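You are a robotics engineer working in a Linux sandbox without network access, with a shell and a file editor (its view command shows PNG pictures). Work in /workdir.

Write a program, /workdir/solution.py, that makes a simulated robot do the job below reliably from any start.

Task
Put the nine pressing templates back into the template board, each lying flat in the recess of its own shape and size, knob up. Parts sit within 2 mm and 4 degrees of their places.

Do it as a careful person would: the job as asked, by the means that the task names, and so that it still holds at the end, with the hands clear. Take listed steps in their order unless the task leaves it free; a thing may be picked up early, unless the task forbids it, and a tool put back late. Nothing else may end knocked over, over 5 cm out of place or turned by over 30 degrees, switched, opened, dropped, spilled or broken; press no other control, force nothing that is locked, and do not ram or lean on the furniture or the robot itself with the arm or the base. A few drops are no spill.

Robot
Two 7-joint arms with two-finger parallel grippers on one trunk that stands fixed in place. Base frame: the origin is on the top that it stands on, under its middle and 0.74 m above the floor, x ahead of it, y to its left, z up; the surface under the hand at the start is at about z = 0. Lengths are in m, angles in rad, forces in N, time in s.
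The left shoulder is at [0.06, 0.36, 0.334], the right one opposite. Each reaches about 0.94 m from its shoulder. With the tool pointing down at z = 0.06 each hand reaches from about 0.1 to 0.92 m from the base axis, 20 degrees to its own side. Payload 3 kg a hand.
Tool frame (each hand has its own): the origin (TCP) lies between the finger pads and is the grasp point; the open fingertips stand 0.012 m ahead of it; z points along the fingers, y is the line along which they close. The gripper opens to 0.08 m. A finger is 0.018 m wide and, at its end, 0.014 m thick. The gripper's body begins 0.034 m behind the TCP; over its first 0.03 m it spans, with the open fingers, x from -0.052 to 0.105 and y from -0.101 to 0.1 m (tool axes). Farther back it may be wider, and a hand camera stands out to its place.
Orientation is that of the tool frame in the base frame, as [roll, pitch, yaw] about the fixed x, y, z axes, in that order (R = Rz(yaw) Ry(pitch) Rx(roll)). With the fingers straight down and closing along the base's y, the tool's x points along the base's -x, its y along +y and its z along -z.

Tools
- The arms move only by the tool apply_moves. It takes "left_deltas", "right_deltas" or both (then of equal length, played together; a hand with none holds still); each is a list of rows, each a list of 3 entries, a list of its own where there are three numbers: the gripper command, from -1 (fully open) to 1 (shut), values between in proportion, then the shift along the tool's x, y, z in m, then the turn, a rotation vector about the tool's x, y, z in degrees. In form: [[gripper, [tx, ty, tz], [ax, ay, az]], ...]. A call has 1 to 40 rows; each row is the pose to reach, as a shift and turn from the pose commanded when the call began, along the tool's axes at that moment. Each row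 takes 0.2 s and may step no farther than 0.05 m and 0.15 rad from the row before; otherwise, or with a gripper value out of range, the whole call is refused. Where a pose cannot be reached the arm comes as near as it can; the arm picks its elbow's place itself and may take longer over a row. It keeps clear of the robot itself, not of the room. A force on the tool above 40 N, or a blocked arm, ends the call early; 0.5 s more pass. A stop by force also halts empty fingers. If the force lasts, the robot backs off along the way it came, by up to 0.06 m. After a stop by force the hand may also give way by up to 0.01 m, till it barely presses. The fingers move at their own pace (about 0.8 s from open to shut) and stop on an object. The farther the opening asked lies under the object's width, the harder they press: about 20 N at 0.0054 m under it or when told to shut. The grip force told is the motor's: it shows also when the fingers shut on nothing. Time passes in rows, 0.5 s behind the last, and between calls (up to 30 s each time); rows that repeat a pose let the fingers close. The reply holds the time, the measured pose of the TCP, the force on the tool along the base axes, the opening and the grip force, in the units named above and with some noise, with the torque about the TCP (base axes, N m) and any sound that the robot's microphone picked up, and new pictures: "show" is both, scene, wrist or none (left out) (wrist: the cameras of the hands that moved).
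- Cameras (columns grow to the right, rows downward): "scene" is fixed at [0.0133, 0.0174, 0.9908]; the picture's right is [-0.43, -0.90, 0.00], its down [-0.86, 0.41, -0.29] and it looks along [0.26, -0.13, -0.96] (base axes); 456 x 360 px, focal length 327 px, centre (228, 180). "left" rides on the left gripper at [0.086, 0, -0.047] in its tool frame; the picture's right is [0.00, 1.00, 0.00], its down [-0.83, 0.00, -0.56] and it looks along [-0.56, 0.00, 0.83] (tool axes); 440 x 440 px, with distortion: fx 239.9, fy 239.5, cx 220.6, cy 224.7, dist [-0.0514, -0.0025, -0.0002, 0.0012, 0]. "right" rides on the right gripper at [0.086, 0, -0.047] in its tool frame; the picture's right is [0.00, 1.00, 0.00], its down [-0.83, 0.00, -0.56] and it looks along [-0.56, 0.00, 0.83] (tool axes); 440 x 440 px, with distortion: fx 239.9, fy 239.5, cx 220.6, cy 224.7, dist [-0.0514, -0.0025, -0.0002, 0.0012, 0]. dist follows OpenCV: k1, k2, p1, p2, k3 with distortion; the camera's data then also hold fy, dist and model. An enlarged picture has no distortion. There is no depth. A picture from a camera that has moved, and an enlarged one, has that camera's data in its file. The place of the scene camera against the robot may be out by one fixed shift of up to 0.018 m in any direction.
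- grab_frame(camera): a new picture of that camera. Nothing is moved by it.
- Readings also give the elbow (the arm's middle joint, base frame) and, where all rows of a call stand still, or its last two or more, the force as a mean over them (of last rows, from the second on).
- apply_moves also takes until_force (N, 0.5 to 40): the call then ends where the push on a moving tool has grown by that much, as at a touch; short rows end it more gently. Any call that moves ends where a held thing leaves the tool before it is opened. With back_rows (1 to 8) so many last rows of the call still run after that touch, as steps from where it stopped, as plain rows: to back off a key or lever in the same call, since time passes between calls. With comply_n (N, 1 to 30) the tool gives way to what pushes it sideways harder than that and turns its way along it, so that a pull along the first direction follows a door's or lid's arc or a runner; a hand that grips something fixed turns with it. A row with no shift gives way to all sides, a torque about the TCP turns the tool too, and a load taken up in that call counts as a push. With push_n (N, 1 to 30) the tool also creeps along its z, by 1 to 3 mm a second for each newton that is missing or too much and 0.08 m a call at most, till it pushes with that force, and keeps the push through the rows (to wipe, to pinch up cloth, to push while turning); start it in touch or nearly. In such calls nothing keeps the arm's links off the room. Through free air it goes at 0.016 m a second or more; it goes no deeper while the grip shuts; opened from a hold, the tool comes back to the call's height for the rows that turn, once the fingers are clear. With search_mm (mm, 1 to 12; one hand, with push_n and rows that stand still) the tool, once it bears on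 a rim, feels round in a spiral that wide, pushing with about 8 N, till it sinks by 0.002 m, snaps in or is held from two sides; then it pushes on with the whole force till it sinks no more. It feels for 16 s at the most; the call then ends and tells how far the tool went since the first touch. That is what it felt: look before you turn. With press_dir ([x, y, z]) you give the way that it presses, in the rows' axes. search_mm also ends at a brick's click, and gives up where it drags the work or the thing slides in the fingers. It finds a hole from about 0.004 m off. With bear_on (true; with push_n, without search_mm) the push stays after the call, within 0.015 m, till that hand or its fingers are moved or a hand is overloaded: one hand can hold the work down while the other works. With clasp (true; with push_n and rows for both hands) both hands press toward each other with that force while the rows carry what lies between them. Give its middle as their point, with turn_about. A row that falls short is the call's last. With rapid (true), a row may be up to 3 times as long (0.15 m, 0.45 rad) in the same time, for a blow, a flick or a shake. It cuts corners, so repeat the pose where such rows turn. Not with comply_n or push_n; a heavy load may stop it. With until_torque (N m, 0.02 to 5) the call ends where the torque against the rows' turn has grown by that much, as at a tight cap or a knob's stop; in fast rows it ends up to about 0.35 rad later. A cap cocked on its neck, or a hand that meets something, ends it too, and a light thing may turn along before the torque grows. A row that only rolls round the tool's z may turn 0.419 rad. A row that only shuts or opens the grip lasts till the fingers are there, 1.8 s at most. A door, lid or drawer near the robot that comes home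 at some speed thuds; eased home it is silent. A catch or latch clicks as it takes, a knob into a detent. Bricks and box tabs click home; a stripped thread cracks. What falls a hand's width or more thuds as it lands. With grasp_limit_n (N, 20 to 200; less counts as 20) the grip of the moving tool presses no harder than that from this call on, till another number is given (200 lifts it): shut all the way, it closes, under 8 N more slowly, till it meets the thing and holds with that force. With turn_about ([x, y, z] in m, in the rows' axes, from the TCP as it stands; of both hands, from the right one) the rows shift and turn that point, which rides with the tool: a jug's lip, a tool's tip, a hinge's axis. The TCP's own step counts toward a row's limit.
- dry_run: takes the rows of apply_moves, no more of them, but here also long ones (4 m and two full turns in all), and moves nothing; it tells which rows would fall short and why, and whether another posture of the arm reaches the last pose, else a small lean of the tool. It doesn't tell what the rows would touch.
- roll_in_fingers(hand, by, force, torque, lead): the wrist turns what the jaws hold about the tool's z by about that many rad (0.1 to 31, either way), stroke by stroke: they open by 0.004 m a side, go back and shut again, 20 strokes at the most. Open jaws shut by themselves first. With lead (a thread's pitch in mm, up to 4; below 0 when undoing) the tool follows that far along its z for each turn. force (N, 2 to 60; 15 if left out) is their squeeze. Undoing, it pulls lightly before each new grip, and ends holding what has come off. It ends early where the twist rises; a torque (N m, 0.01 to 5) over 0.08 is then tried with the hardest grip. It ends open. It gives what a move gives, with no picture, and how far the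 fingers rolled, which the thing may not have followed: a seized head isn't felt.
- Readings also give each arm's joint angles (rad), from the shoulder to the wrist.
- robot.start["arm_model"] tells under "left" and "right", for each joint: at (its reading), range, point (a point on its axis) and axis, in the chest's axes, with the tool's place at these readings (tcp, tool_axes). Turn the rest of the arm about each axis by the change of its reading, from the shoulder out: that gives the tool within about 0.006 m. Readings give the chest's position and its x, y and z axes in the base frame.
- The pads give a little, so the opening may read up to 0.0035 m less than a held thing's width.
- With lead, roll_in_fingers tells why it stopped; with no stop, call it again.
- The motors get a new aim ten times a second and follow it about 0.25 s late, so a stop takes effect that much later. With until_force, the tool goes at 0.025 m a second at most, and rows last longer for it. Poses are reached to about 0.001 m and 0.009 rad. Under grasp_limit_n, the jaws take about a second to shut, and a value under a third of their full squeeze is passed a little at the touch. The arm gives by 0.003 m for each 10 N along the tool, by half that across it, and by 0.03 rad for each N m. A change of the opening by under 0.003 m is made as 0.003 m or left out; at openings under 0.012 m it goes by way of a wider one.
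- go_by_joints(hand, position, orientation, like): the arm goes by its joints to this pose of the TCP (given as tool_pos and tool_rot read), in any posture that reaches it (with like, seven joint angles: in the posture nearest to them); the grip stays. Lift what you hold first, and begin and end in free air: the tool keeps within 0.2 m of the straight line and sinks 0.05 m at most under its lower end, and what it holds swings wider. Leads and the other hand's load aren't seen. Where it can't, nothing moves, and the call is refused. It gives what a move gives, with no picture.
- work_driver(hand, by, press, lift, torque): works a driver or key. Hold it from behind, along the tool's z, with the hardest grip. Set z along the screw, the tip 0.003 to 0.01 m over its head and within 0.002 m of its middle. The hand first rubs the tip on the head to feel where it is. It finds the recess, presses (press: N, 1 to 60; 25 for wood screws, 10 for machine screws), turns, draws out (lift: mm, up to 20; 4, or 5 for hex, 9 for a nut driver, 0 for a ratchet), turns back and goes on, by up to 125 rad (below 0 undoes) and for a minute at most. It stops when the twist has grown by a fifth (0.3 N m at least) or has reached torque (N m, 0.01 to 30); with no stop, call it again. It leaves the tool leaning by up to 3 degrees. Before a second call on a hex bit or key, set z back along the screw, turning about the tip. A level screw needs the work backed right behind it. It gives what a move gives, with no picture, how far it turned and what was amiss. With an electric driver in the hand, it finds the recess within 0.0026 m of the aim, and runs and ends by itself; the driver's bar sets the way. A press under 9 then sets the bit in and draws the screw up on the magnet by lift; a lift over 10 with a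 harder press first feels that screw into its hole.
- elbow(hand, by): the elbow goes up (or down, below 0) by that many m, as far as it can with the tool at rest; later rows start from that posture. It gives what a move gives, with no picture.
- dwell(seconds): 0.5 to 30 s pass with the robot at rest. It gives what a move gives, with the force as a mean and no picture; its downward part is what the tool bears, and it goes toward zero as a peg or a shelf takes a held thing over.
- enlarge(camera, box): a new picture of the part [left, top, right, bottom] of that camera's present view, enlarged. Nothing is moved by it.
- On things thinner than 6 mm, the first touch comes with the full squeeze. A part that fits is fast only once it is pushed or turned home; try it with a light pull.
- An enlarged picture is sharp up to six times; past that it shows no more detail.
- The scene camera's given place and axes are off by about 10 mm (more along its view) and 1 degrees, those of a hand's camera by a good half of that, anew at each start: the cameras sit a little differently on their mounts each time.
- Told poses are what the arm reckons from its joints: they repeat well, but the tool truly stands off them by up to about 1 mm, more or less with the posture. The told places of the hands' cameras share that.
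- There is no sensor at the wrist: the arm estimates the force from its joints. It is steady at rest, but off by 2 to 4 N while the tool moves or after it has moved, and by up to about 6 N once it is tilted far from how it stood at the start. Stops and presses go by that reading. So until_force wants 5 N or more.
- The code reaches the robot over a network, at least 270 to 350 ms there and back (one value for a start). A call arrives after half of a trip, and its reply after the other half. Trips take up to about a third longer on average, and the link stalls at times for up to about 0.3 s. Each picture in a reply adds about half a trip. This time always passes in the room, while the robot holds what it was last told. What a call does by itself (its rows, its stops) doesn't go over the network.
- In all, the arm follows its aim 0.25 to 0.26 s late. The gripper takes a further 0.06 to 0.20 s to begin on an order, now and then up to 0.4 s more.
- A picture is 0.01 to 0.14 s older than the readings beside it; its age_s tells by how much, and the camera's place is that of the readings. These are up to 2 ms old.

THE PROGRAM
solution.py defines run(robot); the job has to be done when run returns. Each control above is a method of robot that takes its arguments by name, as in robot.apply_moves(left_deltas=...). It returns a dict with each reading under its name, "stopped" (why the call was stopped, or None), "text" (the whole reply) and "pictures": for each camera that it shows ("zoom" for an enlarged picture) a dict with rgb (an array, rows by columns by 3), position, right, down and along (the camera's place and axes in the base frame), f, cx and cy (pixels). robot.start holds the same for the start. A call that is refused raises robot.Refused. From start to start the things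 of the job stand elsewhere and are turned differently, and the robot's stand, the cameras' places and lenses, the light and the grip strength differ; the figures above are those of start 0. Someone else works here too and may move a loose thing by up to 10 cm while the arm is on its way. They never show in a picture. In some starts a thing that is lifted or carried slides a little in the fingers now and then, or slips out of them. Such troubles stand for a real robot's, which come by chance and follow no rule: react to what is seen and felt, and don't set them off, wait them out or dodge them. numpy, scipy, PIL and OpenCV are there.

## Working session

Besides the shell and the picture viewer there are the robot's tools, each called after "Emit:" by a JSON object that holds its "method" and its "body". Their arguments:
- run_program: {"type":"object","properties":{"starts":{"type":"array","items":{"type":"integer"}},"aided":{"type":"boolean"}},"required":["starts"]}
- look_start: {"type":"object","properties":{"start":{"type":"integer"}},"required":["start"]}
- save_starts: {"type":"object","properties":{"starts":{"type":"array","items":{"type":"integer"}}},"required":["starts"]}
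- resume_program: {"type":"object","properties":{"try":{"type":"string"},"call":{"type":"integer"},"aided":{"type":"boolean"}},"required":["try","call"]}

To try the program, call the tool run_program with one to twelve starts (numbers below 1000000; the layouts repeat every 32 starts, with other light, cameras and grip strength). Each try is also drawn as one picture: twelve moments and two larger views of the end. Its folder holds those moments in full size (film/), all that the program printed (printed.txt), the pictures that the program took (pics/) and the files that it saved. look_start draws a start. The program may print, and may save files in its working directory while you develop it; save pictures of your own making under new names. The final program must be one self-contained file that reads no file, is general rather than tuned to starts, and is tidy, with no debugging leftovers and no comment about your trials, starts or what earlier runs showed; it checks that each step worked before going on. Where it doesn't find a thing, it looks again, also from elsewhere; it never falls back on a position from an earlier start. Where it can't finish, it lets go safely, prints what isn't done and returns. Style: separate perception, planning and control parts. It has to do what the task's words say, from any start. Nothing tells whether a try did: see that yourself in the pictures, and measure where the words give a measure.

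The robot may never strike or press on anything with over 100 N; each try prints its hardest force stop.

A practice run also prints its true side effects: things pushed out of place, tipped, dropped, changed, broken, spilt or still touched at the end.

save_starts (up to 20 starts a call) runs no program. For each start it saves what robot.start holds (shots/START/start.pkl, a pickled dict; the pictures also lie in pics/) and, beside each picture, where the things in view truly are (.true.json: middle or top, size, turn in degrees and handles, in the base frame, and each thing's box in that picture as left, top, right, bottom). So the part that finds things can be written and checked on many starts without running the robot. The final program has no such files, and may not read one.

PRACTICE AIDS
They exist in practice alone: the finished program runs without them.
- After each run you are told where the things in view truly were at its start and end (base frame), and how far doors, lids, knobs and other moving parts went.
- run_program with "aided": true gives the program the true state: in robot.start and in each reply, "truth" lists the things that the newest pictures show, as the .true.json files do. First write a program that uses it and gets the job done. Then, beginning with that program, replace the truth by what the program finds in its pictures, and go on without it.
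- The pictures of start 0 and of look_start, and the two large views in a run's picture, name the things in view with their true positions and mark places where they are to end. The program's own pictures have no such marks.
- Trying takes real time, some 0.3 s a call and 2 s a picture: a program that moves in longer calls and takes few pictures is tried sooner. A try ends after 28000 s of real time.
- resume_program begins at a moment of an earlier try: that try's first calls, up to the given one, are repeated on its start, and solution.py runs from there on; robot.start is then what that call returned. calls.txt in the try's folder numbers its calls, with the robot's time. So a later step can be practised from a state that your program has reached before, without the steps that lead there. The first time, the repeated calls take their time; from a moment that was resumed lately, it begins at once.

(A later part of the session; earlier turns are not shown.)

```bash
cd /workdir; cat parts/20_perception.py
```

```text
# ---------------------------------------------------------------------------
# Perception: pictures and colours
# ---------------------------------------------------------------------------

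TINT_AXES = np.array([[1, -1, 0], [1, 1, -2], [1, 1, 1]]).T / np.array([2 ** 0.5, 6 ** 0.5, 3])


def tints(rgb):
    """Two log-colour components, which shade leaves alone, and the log-lightness."""
    return np.log(rgb + 8.0) @ TINT_AXES


def find_grey(rgb_pictures):
    """The tint that grey things have in a camera."""
    colours = np.concatenate([tints(rgb[::3, ::3].reshape(-1, 3)) for rgb in rgb_pictures])
    colours = colours[(colours[:, 2] > 4.2) & (colours[:, 2] < 5.4), :2]
    grey = np.array([0.015, 0.045])
    for radius in (0.15, 0.10, 0.06, 0.04):
        near = colours[np.linalg.norm(colours - grey, axis=1) < radius]
        if len(near) > 20:
            grey = np.median(near, 0)
    return np.r_[grey, 0.0]


def ramp(values, low, high):
    return np.clip((values - low) / (high - low), 0.0, 1.0)


def disc(radius):
    return cv2.getStructuringElement(cv2.MORPH_ELLIPSE, (2 * radius + 1,) * 2)


def hue_likeness(colours, tint, spread):
    """How far colours share a tint's hue and have at least a good part of its strength."""
    strength = np.linalg.norm(tint)
    along = colours[..., :2] @ tint / strength
    across = colours[..., :2] @ np.array([-tint[1], tint[0]]) / strength
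    width = spread * (0.3 + np.abs(along))
    return np.exp(-0.5 * (across / width) ** 2) * ramp(along / strength, 0.35, 0.7)


def black_likeness(colours, lightness):
    """How far colours are neutral and no lighter than the given log-lightness."""
    neutral = 1 - ramp(np.linalg.norm(colours[..., :2], axis=-1), 0.10, 0.22)
    return neutral * (1 - ramp(colours[..., 2] - lightness, 0.12, 0.40))


@dataclass
class Grid:
    """A patch of the table as an array: rows run along x, columns along y."""
    corner: np.ndarray
    cell: float
    shape: tuple

    @classmethod
    def around(cls, centre, reach, cell):
        reach = np.broadcast_to(reach, 2)
        return cls(np.asarray(centre[:2]) - reach, cell, tuple(int(2 * r / cell) + 1 for r in reach))

    def points(self):
        return np.moveaxis(np.indices(self.shape), 0, -1) * self.cell + self.corner

    def place(self, index):
        return self.corner + np.asarray(index) * self.cell

    def index(self, points):
        return (np.asarray(points)[..., :2] - self.corner) / self.cell


class View:
    """A picture without distortion, its camera's pose, and what the hand hides in it."""

    def __init__(self, picture, tool=None, opening=None):
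        self.rgb = cv2.GaussianBlur(np.asarray(picture["rgb"], np.float32), (0, 0), 0.6)
        axes = np.c_[picture["right"], picture["down"], picture["along"]]
        self.told_pose = make_pose(Rotation.from_matrix(axes).as_matrix(), picture["position"])
        self.pose = self.told_pose
        self.focal = float(picture["f"])
        self.centre = np.array([picture["cx"], picture["cy"]]) - 0.5
        self.size = np.array(self.rgb.shape[1::-1])
        self.grey = np.zeros(3)
        self.hidden = np.zeros(self.rgb.shape[:2], np.uint8)
        self.tool, self.opening = tool, opening

    @property
    def position(self):
        return self.pose[:3, 3]

    def local(self, points):
        return (np.asarray(points, float) - self.position) @ self.pose[:3, :3]

    def project(self, points):
        local = self.local(points)
        return local[..., :2] / np.maximum(local[..., 2:], 1e-3) * self.focal + self.centre

    def rays(self, pixels):
        flat = (pixels - self.centre) / self.focal
        return np.concatenate([flat, np.ones_like(flat[..., :1])], -1) @ self.pose[:3, :3].T

    def pixels_per_metre(self, point):
        return self.focal / max(self.local(point)[2], 0.02)

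    def silhouette(self, solids, margin):
        """Mask of convex solids, grown by a margin in metres."""
        mask = np.zeros_like(self.hidden)
        for points in solids:
            if self.local(points)[:, 2].min() < 0.003:
                continue
            hull = cv2.convexHull(np.round(self.project(points)).astype(np.int32))
            cv2.fillConvexPoly(mask, hull, 1)
            width = 2 * margin * self.pixels_per_metre(points.mean(0))
            cv2.polylines(mask, [hull], True, 1, int(np.clip(width, 1, 200)))
        return mask

    def shows(self, pixels, covered=None):
        """Which pixels lie in the picture and are not hidden."""
        hidden = self.hidden if covered is None else self.hidden | covered
        inside = ((pixels >= 3) & (pixels < self.size - 4)).all(-1)
        index = np.where(inside[..., None], pixels + 0.5, 0).astype(int)
        return inside & (hidden[index[..., 1], index[..., 0]] == 0)

    def sample(self, pixels):
        """Colours at a two-dimensional array of pixels."""
        return cv2.remap(self.rgb, np.clip(pixels, -9, 9999).astype(np.float32), None,
                         cv2.INTER_LINEAR, borderMode=cv2.BORDER_REPLICATE)

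    def colours(self, rgb):
        return tints(rgb) - self.grey

    def median_colour(self, points, covered=None):
        pixels = self.project(points)
        pixels = pixels[self.shows(pixels, covered)]
        if len(pixels) < 4:
            return None
        return np.median(self.colours(self.sample(pixels[None])[0]), 0)

    def from_above(self, grid, z):
        """The colours of a level plane on a grid, and where the picture shows it."""
        points = np.dstack([grid.points(), np.full(grid.shape, z)])
        pixels = self.project(points)
        return self.colours(self.sample(pixels)), self.shows(pixels)


# ---------------------------------------------------------------------------
# Perception: fitting a shape to its edges
# ---------------------------------------------------------------------------

@dataclass
class Fit:
    pose: np.ndarray
    support: float            # share of the visible outline that has an edge where it should
    count: int                # number of such edge points
    information: np.ndarray   # inverse covariance of a step from the pose

    def spread(self):
        """Standard deviations of the pose's shift and turn along its own axes."""
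        return np.sqrt(np.diag(np.linalg.inv(self.information)))


def best_fit(fits):
    return max(filter(None, fits), key=lambda fit: fit.support, default=None)


class TemplateModel:
    """The outline of a plate, as the border of its colour."""

    def __init__(self, template, sunk=False):
        self.template, self.sunk = template, sunk
        self.points, self.normals = border_samples(template.outline, 0.0015)
        self.shading = np.full(len(self.points), int(template.is_black) - int(sunk))
        self.inner = np.r_[self.points - 0.002 * self.normals, self.points - 0.004 * self.normals]

    def outline(self, view, pose):
        """Points of the outline, their normals, and the inner edge of the side seen there."""
        eye, face = moved(inverse(pose), view.position), self.face_seen(view, pose)
        side_seen = (((eye[:2] - self.points) * self.normals).sum(1) > 0) & (not self.sunk)
        return (at_height(self.points, np.where(side_seen, PLATE_THICKNESS - face, face)),
                self.normals, at_height(self.points, face))

    @staticmethod
    def face_seen(view, pose):
        """The height, in the template's frame, of the face that is turned to the camera."""
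        return PLATE_THICKNESS * (moved(inverse(pose), view.position)[2] > 0)

    def covered(self, view, pose):
        return view.silhouette([moved(pose, KNOB_POINTS)], 0.0015)

    def colour(self, view, pose):
        """The colour inside the outline, if it is this template's."""
        inner = moved(pose, at_height(self.inner, self.face_seen(view, pose)))
        colour = view.median_colour(inner, self.covered(view, pose))
        if colour is None:
            return None
        if self.template.is_black:
            return colour if np.linalg.norm(colour[:2]) < 0.15 else None
        return colour if hue_likeness(colour, self.template.tint, 0.14) > 0.3 else None

    def likeness(self, view, pose):
        colour = self.colour(view, pose)
        if self.template.is_black:
            lightness = 4.2 if colour is None else colour[2]
            return lambda colours: black_likeness(colours, lightness)
        if colour is None:
            return lambda colours: hue_likeness(colours, self.template.tint, 0.12)
        return lambda colours: hue_likeness(colours, colour[:2], 0.06)


class BoardModel:
    """The board's outline and its recesses, as the border of the wood. An empty recess shows as
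    felt, a filled one as a dark line round its template."""

    def __init__(self, filled=(), loose=()):
        """`loose` holds (template, pose) of those that may hide a part of the board."""
        self.filled = list(filled)
        self.loose = [moved(pose, points) for template, pose in loose
                      for points in (template.plate_corners(), KNOB_POINTS)]
        self.rim, self.rim_normals = border_samples(BOARD_OUTLINE, 0.005)
        walls, normals = zip(*(border_samples(template.outline + template.seat[:2, 3], 0.0025)
                               for template in TEMPLATES))
        self.walls, self.wall_normals = np.concatenate(walls), np.concatenate(normals)
        self.dark = np.repeat([other in self.filled for other in TEMPLATES], list(map(len, walls)))
        self.shading = np.r_[np.zeros(len(self.rim)), -1 * self.dark]

    def outline(self, view, pose):
        eye = moved(inverse(pose), view.position)
        side_seen = ((eye[:2] - self.rim) * self.rim_normals).sum(1) > 0
        slope = ((eye[:2] - self.walls) * self.wall_normals).sum(1) / eye[2]
        innermost = np.argmin(RECESS_WALL[:, 0] + slope[:, None] * RECESS_WALL[:, 1], 1)
        level = RECESS_WALL[np.where(self.dark, 0, innermost)]
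        walls = at_height(self.walls + level[:, :1] * self.wall_normals, -level[:, 1])
        points = np.r_[at_height(self.rim, side_seen * -BOARD_HEIGHT), walls]
        return points, np.r_[self.rim_normals, -self.wall_normals], points

    def covered(self, view, pose):
        knobs = [moved(pose @ template.seat, KNOB_POINTS) for template in self.filled]
        return view.silhouette(knobs + self.loose, 0.002)

    def likeness(self, view, pose):
        return lambda colours: hue_likeness(colours, WOOD_TINT, 0.13)


def find_edges(view, outer, inner, normals, reach, likeness, shading):
    """Along each normal, the offset in pixels at which a colour ends (nan where it doesn't).
    A side face of any colour may lie between the `inner` pixels and the `outer` ones.
    Where `shading` is -1 it ends as the picture gets darker; where 1, also as it gets lighter."""
    offsets = np.arange(-reach - 3.0, reach + 3.01, 0.5)
    along = normals[:, None, ::-1] * (1, -1)

    def profile(pixels):
        lines = pixels[:, None] + offsets[:, None] * normals[:, None]
        rgb = sum(view.sample(lines + k * along) for k in (-1.2, 0.0, 1.2)) / 3
        return rgb, likeness(view.colours(rgb)), rgb[:, 7:-3] - rgb[:, 3:-7]

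    (rgb, outside, outer_step), (_, inside, inner_step) = profile(outer), profile(inner)
    outer_change, inner_change = np.linalg.norm((outer_step, inner_step), axis=-1)
    change = outer_change + inner_change
    border = inside[:, :-10] - outside[:, 10:]
    shaded = inside[:, :-10] * (shading[:, None] * (outer_step * rgb[:, :-10] ** 2).sum(-1) > 0)
    border = np.where(shading[:, None] < 0, shaded, np.maximum(border, shaded))
    peak = (change[:, 1:-1] >= change[:, :-2]) & (change[:, 1:-1] >= change[:, 2:])
    usable = peak & (border[:, 1:-1] > 0.3) & (change[:, 1:-1] > 9.0)
    strength = np.log1p(outer_change / 3) + 0.7 * np.log1p(inner_change / 3)
    nearness = 1 - 0.3 * (offsets[6:-6] / max(reach, 1.0)) ** 2
    score = usable * (np.sqrt(np.abs(border)) * strength)[:, 1:-1] * nearness
    best = score.argmax(1) + 1
    rows = np.arange(len(best))
    before, top, after = (change[rows, best + k] for k in (-1, 0, 1))
    fine = np.clip(0.5 * (after - before) / np.maximum(2 * top - before - after, 1e-6), -1, 1)
    return np.where(score.max(1) > 0, offsets[best + 5] + 0.5 * fine, np.nan)


def measure_outline(model, view, pose, reach):
    """Visible outline points of a model, their picture normals and the edges found for them."""
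    points, normals, inner = model.outline(view, pose)
    pixels, inner = view.project(moved(pose, points)), view.project(moved(pose, inner))
    covered = model.covered(view, pose)
    shown = view.shows(pixels, covered) & view.shows(inner, covered)
    if not shown.any():
        return np.zeros((0, 3)), np.zeros((0, 2)), np.zeros((0, 2))
    points, normals, pixels = points[shown], at_height(normals[shown], 0.0), pixels[shown]
    outward = view.project(moved(pose, points + 1e-4 * normals)) - pixels
    along = view.project(moved(pose, points + 1e-4 * np.cross(normals, (0, 0, 1)))) - pixels
    across = along[:, ::-1] * (1, -1) / np.linalg.norm(along, axis=1, keepdims=True)
    across *= np.sign((across * outward).sum(1, keepdims=True))
    scale = np.median([view.pixels_per_metre(p) for p in moved(pose, points[::8])])
    offsets = find_edges(view, pixels, inner[shown], across, round(np.clip(reach * scale, 2, 60)),
                         model.likeness(view, pose), model.shading[shown])
    return points, across, pixels + offsets[:, None] * across


def edge_errors(view, pose, points, across, edges):
    """Distances in pixels from outline points to their edges, and their change with the pose."""
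    local = view.local(moved(pose, points))
    errors = ((edges - view.project(moved(pose, points))) * across).sum(1)
    pull = np.c_[across, -(across * local[:, :2]).sum(1) / local[:, 2]] * view.focal / local[:, 2:]
    pull = pull @ view.pose[:3, :3].T @ pose[:3, :3]
    return errors, np.c_[pull, np.cross(points, pull)]


EDGE_NOISE = 1.5   # pixels; generous, since neighbouring edge points err together


def stiffness_of(leeway, frame):
    """The inverse covariance of a step whose parts in another frame have the given spreads."""
    turn, shift = frame[:3, :3], frame[:3, 3]
    into_frame = np.block([[turn, np.cross(shift, turn.T).T], [np.zeros((3, 3)), turn]])
    return into_frame.T @ np.diag(1 / np.square(leeway)) @ into_frame


def fit_pose(model, views, guess, leeway, reaches, frame=np.eye(4)):
    """Fit a model to its edges. `leeway` is how far each part of the guess may be off: shift and
    turn in axes in which the model has the pose `frame`. `reaches` tells how far to search for
    the edges in successive rounds."""
    stiffness = stiffness_of(leeway, frame)
    pose, information, hits, total = guess, stiffness, 0, 0
    for reach in reaches:
        outlines = [measure_outline(model, view, pose, reach) for view in views]
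        total = sum(len(points) for points, _, _ in outlines)
        for _ in range(5):
            information, hits = stiffness.copy(), 0
            pull = -stiffness @ to_step(inverse(guess) @ pose)
            for view, (points, across, edges) in zip(views, outlines):
                found = ~np.isnan(edges[:, 0])
                errors, slopes = edge_errors(view, pose, points[found], across[found], edges[found])
                scale = view.pixels_per_metre(pose[:3, 3])
                weights = (1 + (errors / max(0.8, 0.3 * reach * scale)) ** 2) ** -2 / EDGE_NOISE ** 2
                information += slopes.T @ (slopes * weights[:, None])
                pull += slopes.T @ (errors * weights)
                hits += int((np.abs(errors) < max(1.0, 0.0005 * scale)).sum())
            pose = pose @ from_step(np.linalg.solve(information, pull))
    return Fit(pose, hits / max(total, 1), hits, information)


FLAT = np.array([0.03, 0.03, 0.001, 0.002, 0.002, 0.5])
LYING = np.array([0.03, 0.03, 0.003, 0.02, 0.02, 0.5])
NUDGED = np.array([0.01, 0.01, 0.0009, 0.003, 0.003, 0.05])
FREE = np.array([0.03, 0.03, 0.03, 0.3, 0.3, 0.5])
WIDE_SEARCH = (0.008, 0.005, 0.003, 0.0015, 0.0008, 0.0008)
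CLOSE_SEARCH = (0.003, 0.0015, 0.0008, 0.0008)


# ---------------------------------------------------------------------------
# Perception: finding the board and the templates
# ---------------------------------------------------------------------------

def turned_patterns(paint, radius, cell, count):
    """A pattern drawn at `count` yaws. `paint(canvas, to_pixels)` draws it."""
    half = int(radius / cell) + 1
    for yaw in np.arange(count) * 2 * np.pi / count:
        def to_pixels(polygon, turn=rot_z(yaw)[:2, :2]):
            return np.round((polygon @ turn.T / cell + half)[:, ::-1] * 16).astype(np.int32)
        canvas = np.zeros((2 * half + 1, 2 * half + 1), np.float32)
        paint(canvas, to_pixels)
        yield yaw, canvas / np.abs(canvas).sum()


def best_matches(evidence, patterns):
    """For each cell the best score among the patterns centred there, and that pattern's yaw."""
    scores = np.full(evidence.shape, -1.0, np.float32)
    yaws = np.zeros(evidence.shape)
    for yaw, pattern in patterns:
        score = cv2.filter2D(evidence.astype(np.float32), -1, pattern,
                             borderType=cv2.BORDER_CONSTANT)
        yaws[score > scores] = yaw
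        scores = np.maximum(scores, score)
    return scores, yaws


def paint_board(canvas, to_pixels):
    cv2.fillConvexPoly(canvas, to_pixels(BOARD_OUTLINE * 1.13), -1.0, shift=4)
    cv2.fillConvexPoly(canvas, to_pixels(BOARD_OUTLINE), 1.0, shift=4)
    for template in TEMPLATES:
        cv2.fillConvexPoly(canvas, to_pixels(template.outline + template.seat[:2, 3]), -2.0, shift=4)


def search_board(model, view, grid):
    """Find the board anywhere on a grid; all six parts of its pose are fitted."""
    colours, shown = view.from_above(grid, BOARD_HEIGHT)
    evidence = (2 * hue_likeness(colours, WOOD_TINT, 0.15) - 1) * shown
    scores, yaws = best_matches(evidence, turned_patterns(paint_board, 0.205, grid.cell, 90))
    index = np.unravel_index(scores.argmax(), scores.shape)
    guess = flat_pose(*grid.place(index), BOARD_HEIGHT, yaws[index])
    fit = fit_pose(model, [view], guess, (0.03, 0.03, 0.02, 0.03, 0.03, 0.2),
                   (0.012,) + WIDE_SEARCH)
    return fit if scores[index] > 0.1 and fit.support > 0.45 and fit.count > 60 else None


def plate_evidence(template, colours, cell, contrast=0.65):
    """How much each cell of a view from above looks like this template's plate. A black
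    one has to be darker than its ground by about `contrast`, in log-lightness."""
    if not template.is_black:
        return hue_likeness(colours, template.tint, 0.12)
    size = int(0.05 / cell) | 1
    lightness = cv2.GaussianBlur(colours[..., 2].astype(np.float32), (0, 0), 1.0)
    ground = ndimage.grey_opening(ndimage.grey_closing(lightness, size), size // 2)
    return black_likeness(colours, ground - contrast)


def has_knob(model, view, pose):
    """Whether a pale knob is seen on a plate of the template's colour."""
    plate = model.colour(view, pose)
    top, neck = (view.median_colour(moved(pose, at_height(circle(0.003), z)))
                 for z in (KNOB_TOP, KNOB_TOP - KNOB_RADIUS))
    if plate is None or top is None or neck is None or np.linalg.norm(top[:2]) > 0.2:
        return False
    if model.template.is_black:
        return top[2] > plate[2] + 0.45 and neck[2] > plate[2] + 0.15
    return top[2] > plate[2] - 0.15


def nearest_views(views, point, count):
    """The views that show a point and its surroundings largest."""
    around = point + at_height(circle(0.03, 6), 0.0)
    showing = [view for view in views if view.shows(view.project(around)).sum() >= 4]
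    return sorted(showing, key=lambda view: np.linalg.norm(view.position - point) / view.focal)[:count]


def is_template(model, views, fit):
    """Whether a fit has the outline, the colour and the knob of its template."""
    return (fit.support > 0.55 and fit.count > 25
            and any(has_knob(model, view, fit.pose) for view in views))


def search_template(template, views, grid, z):
    """Fits of a template lying about flat at about height z anywhere on a grid."""
    likeness, shown = 0.0, 0
    for view in views:
        colours, in_view = view.from_above(grid, z + PLATE_THICKNESS)
        likeness, shown = likeness + plate_evidence(template, colours, grid.cell) * in_view, shown + in_view
    likeness, shown = likeness / np.maximum(shown, 1), shown > 0
    size = int(0.04 / grid.cell)
    density = cv2.blur(likeness, (size, size))
    peaks = np.argwhere((density > 0.15) & (density == ndimage.maximum_filter(density, size)))

    def paint(canvas, to_pixels):
        outline = to_pixels(template.outline)
        cv2.polylines(canvas, [outline], True, -1.0, size // 2, shift=4)
        cv2.fillConvexPoly(canvas, outline, 1.5, shift=4)
        cv2.fillConvexPoly(canvas, to_pixels(circle(0.01)), 0.0, shift=4)

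    patterns = list(turned_patterns(paint, 0.054, grid.cell, 60))
    evidence, half, guesses = (2 * likeness - 1) * shown, int(0.07 / grid.cell), []
    for peak in sorted(peaks, key=lambda peak: -density[tuple(peak)])[:30]:
        low = np.maximum(peak - half, 0)
        patch = evidence[low[0]:peak[0] + half + 1, low[1]:peak[1] + half + 1]
        for first in range(0, len(patterns), 10):
            scores, yaws = best_matches(patch, patterns[first:first + 10])
            index = np.unravel_index(scores.argmax(), scores.shape)
            guesses.append((scores[index], flat_pose(*grid.place(low + index), z, yaws[index])))

    model, fits, tried = TemplateModel(template), [], []
    for score, guess in sorted(guesses, key=lambda option: -option[0]):
        near = nearest_views(views, guess[:3, 3], 2)
        if (score > 0.3 and len(tried) < 12 and any(model.colour(view, guess) is not None for view in near)
                and not any(is_near(guess, other, 0.006, 0.25) for other in tried)):
            tried.append(guess)
            fit = fit_pose(model, near, guess, LYING, WIDE_SEARCH[1:])
            if is_template(model, near, fit):
                fits.append(fit)
    return fits


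def without_felt(template, view, board, recesses):
    """For the black template, a view in which the recesses of some templates count as hidden,
    since it doesn't stand out against their felt."""
    if template.is_black:
        floors = [moved(board @ other.seat, other.plate_corners()) for other in recesses]
        view = copy.copy(view)
        view.hidden = view.hidden | view.silhouette(floors, 0.001)
    return view


def refit_template(template, views, guess, board):
    """The pose of a loose template near a guess: flat on the table or the board, unless it is
    seen not to be."""
    model = TemplateModel(template)
    plain = [without_felt(template, view, board, set(TEMPLATES) - {template}) for view in views]
    free = fit_pose(model, plain, guess, FREE, WIDE_SEARCH)
    place, levels, bias = free.pose[:3, 3], (0.0,), 0.1
    if over_board(board, place):
        levels, bias = (BOARD_HEIGHT, BOARD_HEIGHT - RECESS_DEPTH), 0.03
    sight = place - views[0].position
    guesses = [flat_pose(*(place + sight * (z - place[2]) / sight[2]), yaw_of(free.pose))
               for z in levels] + [levelled(guess, z) for z in levels]
    flat = best_fit(fit_pose(model, plain, start, FLAT, CLOSE_SEARCH) for start in guesses)
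    fit = flat if flat.support > free.support - bias else free
    return fit if is_template(model, views, fit) else None


# How far a held template may be off, in the tool's axes: the pads keep it centred and square.
STEADY_GRIP = np.array([0.0008, 0.0007, 0.0012, 0.01, 0.015, 0.03])
SLIPPED_GRIP = np.array([0.003, 0.001, 0.004, 0.025, 0.2, 0.4])


def fit_grip(template, view, grip):
    """The fit of a held template whose pose in the tool frame was last `grip`."""
    model, guess = TemplateModel(template), view.tool @ grip
    steady = fit_pose(model, [view], guess, STEADY_GRIP, CLOSE_SEARCH, grip)
    if steady.support > 0.95:
        return steady
    slips = [(0, 0, drop, 0, pitch, turn) for drop, pitch, turn in
             ((0, 0, 0), (0.004, 0, 0), (0, -0.2, 0), (0, 0.2, 0), (0, 0, -0.3), (0, 0, 0.3))]
    slipped = max((fit_pose(model, [view], view.tool @ from_step(slip) @ grip, SLIPPED_GRIP,
                            WIDE_SEARCH, grip) for slip in np.array(slips)),
                  key=lambda fit: fit.count * fit.support)
    return slipped if slipped.support > steady.support + 0.08 else steady


SEAT_PLAY = np.array([0.001, 0.001, 0.0007, 0.005, 0.005, 0.02])
SEAT_LEEWAY = np.array([0.003, 0.003, 0.003, 0.06, 0.06, 0.1])


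def fit_seated(template, views, board):
    """The fit of a template that lies in its recess, if it is seen there."""
    seat, model = board @ template.seat, TemplateModel(template, sunk=True)
    fit = fit_pose(model, views, seat, SEAT_PLAY, CLOSE_SEARCH[1:])
    return fit if is_template(model, views, fit) and is_near(fit.pose, seat, 0.002, 0.04) else None


def is_seated(template, view, board):
    """Whether a close picture shows a template lying level in its recess."""
    fit = fit_seated(template, [view], board)
    if fit is None or fit.support < (0.6 if template.is_black else 0.8):
        return False
    free = fit_pose(TemplateModel(template, sunk=True), [view], fit.pose, SEAT_LEEWAY,
                    CLOSE_SEARCH[1:])
    heights = moved(inverse(board) @ free.pose, at_height(template.outline, 0.0))[:, 2]
    if template.is_black:   # its edges stand out little against the gap and the felt
        return np.ptp(heights) < 0.0028 or fit.support > 0.9
    return np.ptp(heights) < 0.0018
```

```bash
cd /workdir; cat parts/25_fallen.py parts/30_survey.py; sed -n 325,346p parts/60_job.py
```

```text
# ---------------------------------------------------------------------------
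# Perception: a template that has fallen and may lie in any way
# ---------------------------------------------------------------------------

PALETTE = np.array([template.tint for template in TEMPLATES] + [WOOD_TINT])
ANY_TURNS = Rotation.random(8000, 0).as_matrix()
CONTRASTS = (0.65, 0.5)

Patch = namedtuple("Patch", "number place area")


def colour_patches(template, view, near, contrast):
    """A picture's patches of a template's colour, numbered from 1. `near` sets the scale.
    Pieces that hang together by way of a hidden part of that colour count as one."""
    colours, scale = view.colours(view.rgb), view.pixels_per_metre(near)
    nearest = cdist(colours[..., :2].reshape(-1, 2), PALETTE).argmin(1).reshape(view.hidden.shape)
    mask = ((nearest == TEMPLATES.index(template))
            & (plate_evidence(template, colours, 1 / scale, contrast) > 0.3))
    mask = cv2.morphologyEx(mask.astype(np.uint8), cv2.MORPH_OPEN, disc(1 + int(0.001 * scale)))
    return ndimage.label(mask)[0] * (view.hidden == 0)


def likely_patches(patches, view):
    """The patches of a size that a plate may have."""
    found = []
    for number in np.flatnonzero(np.bincount(patches.ravel())[1:] >= 20) + 1:
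        pixels = np.argwhere(patches == number)[:, ::-1]
        ray = view.rays(pixels.mean(0))
        place = view.position + ray * (BOARD_HEIGHT - view.position[2]) / min(ray[2], -0.1)
        scale = view.pixels_per_metre(place)
        if len(pixels) > 1.2e-4 * scale ** 2 and np.ptp(pixels, axis=0).max() < 0.12 * scale:
            found.append(Patch(number, place, len(pixels) / scale ** 2))
    return found


def plate_mask(template, view, point, contrast):
    """The pixels of a plate that lies at about a point; None if there are none."""
    patches = colour_patches(template, view, point, contrast)
    options = [(area * (0.06 - math.dist(place, point)), number)
               for number, place, area in likely_patches(patches, view)]
    return patches == max(options)[1] if options and max(options)[0] > 0 else None


def bounding_planes(view, mask):
    """Planes (outward normal, offset) through the camera that touch what a mask shows."""
    pixels, directions = np.argwhere(mask)[:, ::-1], circle(1.0, 20)
    tips = pixels[(pixels @ directions.T).argmax(0)] + 0.5 * directions
    normals = np.c_[directions, ((view.centre - tips) * directions).sum(1) / view.focal]
    normals = normals @ view.pose[:3, :3].T / np.linalg.norm(normals, axis=1, keepdims=True)
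    return np.c_[normals, normals @ view.position][view.shows(tips + 4 * directions)]


def agreement(template, pose, sightings):
    """The share that a plate and the masks of some (view, mask) have in common."""
    common, covered = 0, 1
    for view, mask in sightings:
        plate = view.silhouette([moved(pose, template.plate_corners())], 0.0) > view.hidden
        if TemplateModel.face_seen(view, pose):
            plate &= view.silhouette([moved(pose, KNOB_POINTS)], 0.0) == 0
        common, covered = common + (plate & mask).sum(), covered + (plate | mask).sum()
    return common / covered


def knob_vote(model, view, pose):
    """1 if a view shows something pale where the knob should be, -1 if not, 0 if it can't."""
    in_front = [] if model.face_seen(view, pose) else [moved(pose, model.template.plate_corners())]
    head = view.median_colour(moved(pose, at_height(circle(0.003), KNOB_HEAD[2])),
                              view.silhouette(in_front, 0.001))
    plate = model.colour(view, pose)
    if head is None or plate is None:
        return 0
    lighter_by = 0.3 if model.template.is_black else -0.4
    return 1 if np.linalg.norm(head[:2]) < 0.2 and head[2] > plate[2] + lighter_by else -1


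def silhouette_poses(template, sightings):
    """Different poses in which a plate may fill the masks of some (view, mask)."""
    planes = np.concatenate([bounding_planes(view, mask) for view, mask in sightings])
    normals, offsets, corners = planes[:, :3], planes[:, 3], template.plate_corners()

    def misfits(step, guess):
        return offsets - (moved(guess @ from_step(step), corners) @ normals.T).max(0)

    room = offsets - reduce(np.maximum, (ANY_TURNS @ corner @ normals.T for corner in corners))
    places = room @ np.linalg.pinv(normals).T
    errors = np.abs(room - places @ normals.T).mean(1)
    for _ in range(12 if len(planes) > 12 else 0):
        guess = make_pose(ANY_TURNS[errors.argmin()], places[errors.argmin()])
        errors[np.einsum("nij,ij->n", ANY_TURNS, guess[:3, :3]) > 1 + 2 * math.cos(0.45)] = np.inf
        solution = least_squares(misfits, np.zeros(6), args=(guess,), loss="soft_l1", f_scale=5e-4,
                                 x_scale=(1, 1, 1, 40, 40, 40), gtol=None, max_nfev=30)
        yield guess @ from_step(solution.x)


def fit_fallen(template, views, point):
    """The fit of a template that lies in any way at about a point, in views from all sides."""
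    model, bulk = TemplateModel(template), np.r_[template.plate_corners(), KNOB_POINTS]
    options = []
    for contrast in CONTRASTS if template.is_black else CONTRASTS[:1]:
        masks = [plate_mask(template, view, point, contrast) for view in views]
        sightings = [(view, mask) for view, mask in zip(views, masks) if mask is not None]
        for guess in silhouette_poses(template, sightings) if len(sightings) > 1 else ():
            if agreement(template, guess, sightings) < 0.25:
                continue
            fit = fit_pose(model, views, guess, FREE, WIDE_SEARCH)
            if fit.support > 0.53 and -0.003 < moved(fit.pose, bulk)[:, 2].min() < 0.07:
                knob = np.mean([knob_vote(model, view, fit.pose) for view in views])
                needs_a_prop = 0.9 < tilt_of(fit.pose) < np.pi / 2
                options.append((fit.support + agreement(template, fit.pose, sightings)
                                + 0.3 * knob - 0.15 * needs_a_prop, fit))
    return max(options, key=lambda option: option[0])[1] if options else None


# ---------------------------------------------------------------------------
# Perception: a hand camera's mount
# ---------------------------------------------------------------------------

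MOUNT_LEEWAY = np.array([0.006, 0.006, 0.006, 0.012, 0.012, 0.012])
ARM_NOISE = np.array([0.0004, 0.0004, 0.0004, 0.0012, 0.0012, 0.0012])


def calibrate_mount(sightings):
    """A camera's true pose in the frame that it is told to have, and the board's pose.
    `sightings` holds (view, free fit of the board in that view)."""
    seen = [(view.told_pose, inverse(fit.pose) @ view.pose, np.linalg.cholesky(fit.information).T)
            for view, fit in sightings]
    first = sightings[0][1].pose

    def unpack(values):
        mount = from_step(values[:6] * MOUNT_LEEWAY)
        board = flat_pose(*(first[:2, 3] + 0.1 * values[6:8]), BOARD_HEIGHT + 0.001 * values[8],
                          yaw_of(first) + values[9])
        return mount, board, values[10:].reshape(-1, 6) * ARM_NOISE

    def errors(values):
        mount, board, slips = unpack(values)
        misfits = [weights @ to_step(camera @ inverse(told @ mount @ from_step(slip)) @ board)
                   for (told, camera, weights), slip in zip(seen, slips)]
        return np.concatenate(misfits + [values])

    solution = least_squares(errors, np.zeros(10 + 6 * len(seen)), loss="soft_l1", f_scale=2.0)
    return unpack(solution.x)[:2]


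# ---------------------------------------------------------------------------
# Perception: the heights of the things around
# ---------------------------------------------------------------------------

ROOM_GRID = Grid.around((0.35, -0.1), (0.65, 1.0), 0.01)
UNSEEN_HEIGHT = 0.28


def near_shoulders(grid):
    return np.hypot(grid.points()[..., 0] - 0.06, np.abs(grid.points()[..., 1]) - 0.36) < 0.22


def plane_warp(view, partner, z):
    """The homography from one view's pixels to another's by way of a level plane."""
    pixels = np.array([(0, 0), (1, 0), (1, 1), (0, 1)]) * 100.0 + view.centre - 50
    rays = view.rays(pixels)
    points = view.position + rays * (z - view.position[2]) / rays[:, 2:]
    return cv2.getPerspectiveTransform(pixels.astype(np.float32),
                                       partner.project(points).astype(np.float32))


def stereo_heights(view, partners):
    """For each pixel the height at which it best matches nearby views; nan where that is unsure."""
    def window(values):
        return cv2.blur(values, (7, 7))

    def shades(source):
        return np.log(source.rgb.mean(2) + 20.0) - 4.5

    def blocked(source):
        return cv2.dilate(np.pad(source.hidden[1:-1, 1:-1], 1, constant_values=1), np.ones((9, 9)))

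    def warped(image, warp, outside):
        return cv2.warpPerspective(image, warp, tuple(view.size), borderValue=outside,
                                   flags=cv2.INTER_LINEAR | cv2.WARP_INVERSE_MAP)

    own = shades(view)
    mean = window(own)
    contrast = np.sqrt(np.maximum(window(own * own) - mean * mean, 1e-5))
    others = [(partner, shades(partner), blocked(partner)) for partner in partners]
    nearness = np.linspace(1 / 1.5, 1 / 0.13, 120)
    scores = np.empty((len(nearness),) + own.shape, np.float32)
    for score, z in zip(scores, view.position[2] - 1 / nearness):
        score[:] = 1.0
        for partner, image, unusable in others:
            warp = plane_warp(view, partner, z)
            other = warped(image, warp, 0.0)
            other_mean = window(other)
            other_contrast = np.sqrt(np.maximum(window(other * other) - other_mean ** 2, 1e-5))
            match = ((window(own * other) - mean * other_mean)
                     / (0.5 * (contrast ** 2 + other_contrast ** 2)))
            np.minimum(score, np.where(warped(unusable, warp, 1), -1.0, match), out=score)

    best = scores.argmax(0).clip(1, len(nearness) - 2)[None]
    before, top, after = (np.take_along_axis(scores, best + k, 0)[0] for k in (-1, 0, 1))
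    steps = best[0] + np.clip(0.5 * (after - before) / np.maximum(2 * top - before - after, 1e-6),
                              -1, 1)
    for k in range(-4, 5):
        np.put_along_axis(scores, (best + k).clip(0, len(nearness) - 1), -1.0, 0)
    sure = ((top > 0.7) & (1 - scores.max(0) > 2.0 * (1 - top) + 0.03) & (contrast > 0.025)
            & (np.minimum(before, after) > 0) & (blocked(view) == 0))
    steps = np.where(sure, 8 * steps, -1).astype(np.int16)
    steps = cv2.filterSpeckles(steps, -1, 40, 8)[0]
    heights = view.position[2] - 1 / np.interp(steps / 8, np.arange(len(nearness)), nearness)
    return np.where(steps >= 0, heights, np.nan)


def map_heights(stereo_views, is_known):
    """Measured and suspected heights on ROOM_GRID from (view, its stereo heights). `is_known`
    tells the points that belong to things modelled otherwise. Stereo misses plain faces, so
    slanted ones are continued; what no view shows is suspected to be high."""
    measured = np.zeros(ROOM_GRID.shape, np.float32)
    seen = near_shoulders(ROOM_GRID)
    ground = np.dstack([ROOM_GRID.points(), np.zeros(ROOM_GRID.shape)])
    for view, heights in stereo_views:
        pixels = np.argwhere(np.nan_to_num(heights) > 0.02)
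        rays = view.rays(pixels[:, ::-1].astype(float))
        depths = (heights[tuple(pixels.T)] - view.position[2]) / rays[:, 2]
        points = view.position + rays * depths[:, None]
        index = np.round(ROOM_GRID.index(points)).astype(int)
        keep = ((index >= 0) & (index < ROOM_GRID.shape)).all(1) & ~is_known(points)
        counts, tops = np.zeros(ROOM_GRID.shape), np.zeros_like(measured)
        np.add.at(counts, tuple(index[keep].T), 1)
        np.maximum.at(tops, tuple(index[keep].T), points[keep, 2])
        measured = np.maximum(measured, tops * (counts >= 4))
        tall = np.zeros_like(view.hidden)
        tall[tuple(pixels[keep & (points[:, 2] > 0.04)].T)] = 1
        seen |= view.shows(view.project(ground), cv2.morphologyEx(tall, cv2.MORPH_CLOSE, disc(20)))

    patches, _ = ndimage.label(measured > 0, np.ones((3, 3)))
    measured[np.bincount(patches.ravel())[patches] < 4] = 0.0
    measured = cv2.morphologyEx(measured, cv2.MORPH_CLOSE, disc(2))
    unseen = cv2.morphologyEx((~seen & (measured == 0)).astype(np.uint8), cv2.MORPH_OPEN, disc(4))
    slopes = find_slopes(measured)
    widest = max(slopes, key=lambda slope: slope[1].sum())[0] if slopes else 0.0
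    return (np.max([measured] + [heights * span for heights, span in slopes], 0),
            np.maximum(unseen * UNSEEN_HEIGHT, widest))


def steep_plane(places, tops):
    """The steep plane z = (x, y, 1) . plane that most cells lie on, and which of them do."""
    picks = np.random.default_rng(0).integers(len(tops), size=(400, 3))
    planes = (np.linalg.pinv(places[picks]) @ tops[picks, None])[..., 0]
    steepness = np.hypot(planes[:, 0], planes[:, 1])
    on = (np.abs(planes @ places.T - tops) < 0.014) & ((steepness > 0.9) & (steepness < 3))[:, None]
    on = on[on.sum(1).argmax()]
    return np.linalg.lstsq(places[on], tops[on], rcond=None)[0], on


def find_slopes(heights):
    """For each large slanted face: the heights of its plane, and the strip that it is seen in."""
    cells = np.dstack([ROOM_GRID.points(), np.ones(ROOM_GRID.shape)])
    patches, count = ndimage.label(heights > 0.03)
    slopes = []
    for patch in (patches == label for label in range(1, count + 1)):
        if patch.sum() < 25 or heights[patch].max() < 0.09:
            continue
        plane, on = steep_plane(cells[patch], heights[patch])
        face = cells[patch][on]
        if on.sum() < 20 or np.ptp(face @ plane) < 0.05 or face[:, 0].mean() * plane[0] < 0:
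            continue
        sideways = cells[..., :2] @ (-plane[1], plane[0]) / np.hypot(*plane[:2])
        strips = np.round((sideways - sideways.min()) / ROOM_GRID.cell).astype(int)
        on_plane = (heights > 0.02) & (np.abs(cells @ plane - heights) < 0.014)
        seen = np.bincount(strips[on_plane], minlength=strips.max() + 1) >= 2
        runs = ndimage.label(ndimage.binary_closing(seen, np.ones(7)))[0][strips]
        slopes.append((np.clip(cells @ plane, 0.0, UNSEEN_HEIGHT),
                       np.isin(runs, runs[patch][on]) & (runs > 0)))
    return slopes


def map_bare_table(views, grid, samples):
    """Which cells of a grid look like the table does at some sample points."""
    colours, shown = zip(*(view.from_above(grid, 0.0) for view in views))
    masked = np.ma.masked_array(colours, ~np.array(shown)[..., None].repeat(3, -1))
    colours = np.ma.median(masked, 0).filled(0.0)
    index = np.round(grid.index(samples)).astype(int).clip(0, np.array(grid.shape) - 1)
    table = np.median(colours[tuple(index.T)], 0)
    lightness = colours[..., 2].astype(np.float32)
    smooth = cv2.morphologyEx(lightness, cv2.MORPH_GRADIENT, disc(1)) < 0.15
    return (smooth & (np.linalg.norm(colours[..., :2] - table[:2], axis=-1) < 0.06)
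            & (np.abs(lightness - table[2]) < 0.6))

    def search(self, template, views, grid):
        """The best fit of a template lying flat on the table or on the board, if there is one."""
        on_board = Grid.around(self.room.board[:2, 3], 0.2, grid.cell)
        fits = (search_template(template, views, grid, 0.0)
                + search_template(template, views, on_board, BOARD_HEIGHT - 0.002))
        taken = [self.seat(other)[:2, 3] for other in self.seated]
        return best_fit(fit for fit in fits if self.room.may_hold(fit.pose[:3, 3])
                        and all(math.dist(fit.pose[:2, 3], place) > 0.015 for place in taken))

    def search_closely(self, template, views, place, reach):
        fit = self.search(template, views, Grid.around(place, reach, 0.0015))
        return fit and refit_template(template, views, fit.pose, self.room.board)

    def was_clear(self, place):
        """Whether the survey saw nothing but bare table or the board at a place."""
        around = self.table_grid.index(place[:2] + circle(0.015, 6)).T
        return (over_board(self.room.board, place, 0.04)
                or ndimage.map_coordinates(self.bare, around, order=0).any())

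    def without_felt(self, template, view):
        return without_felt(template, view, self.room.board, set(TEMPLATES) - self.seated)
```

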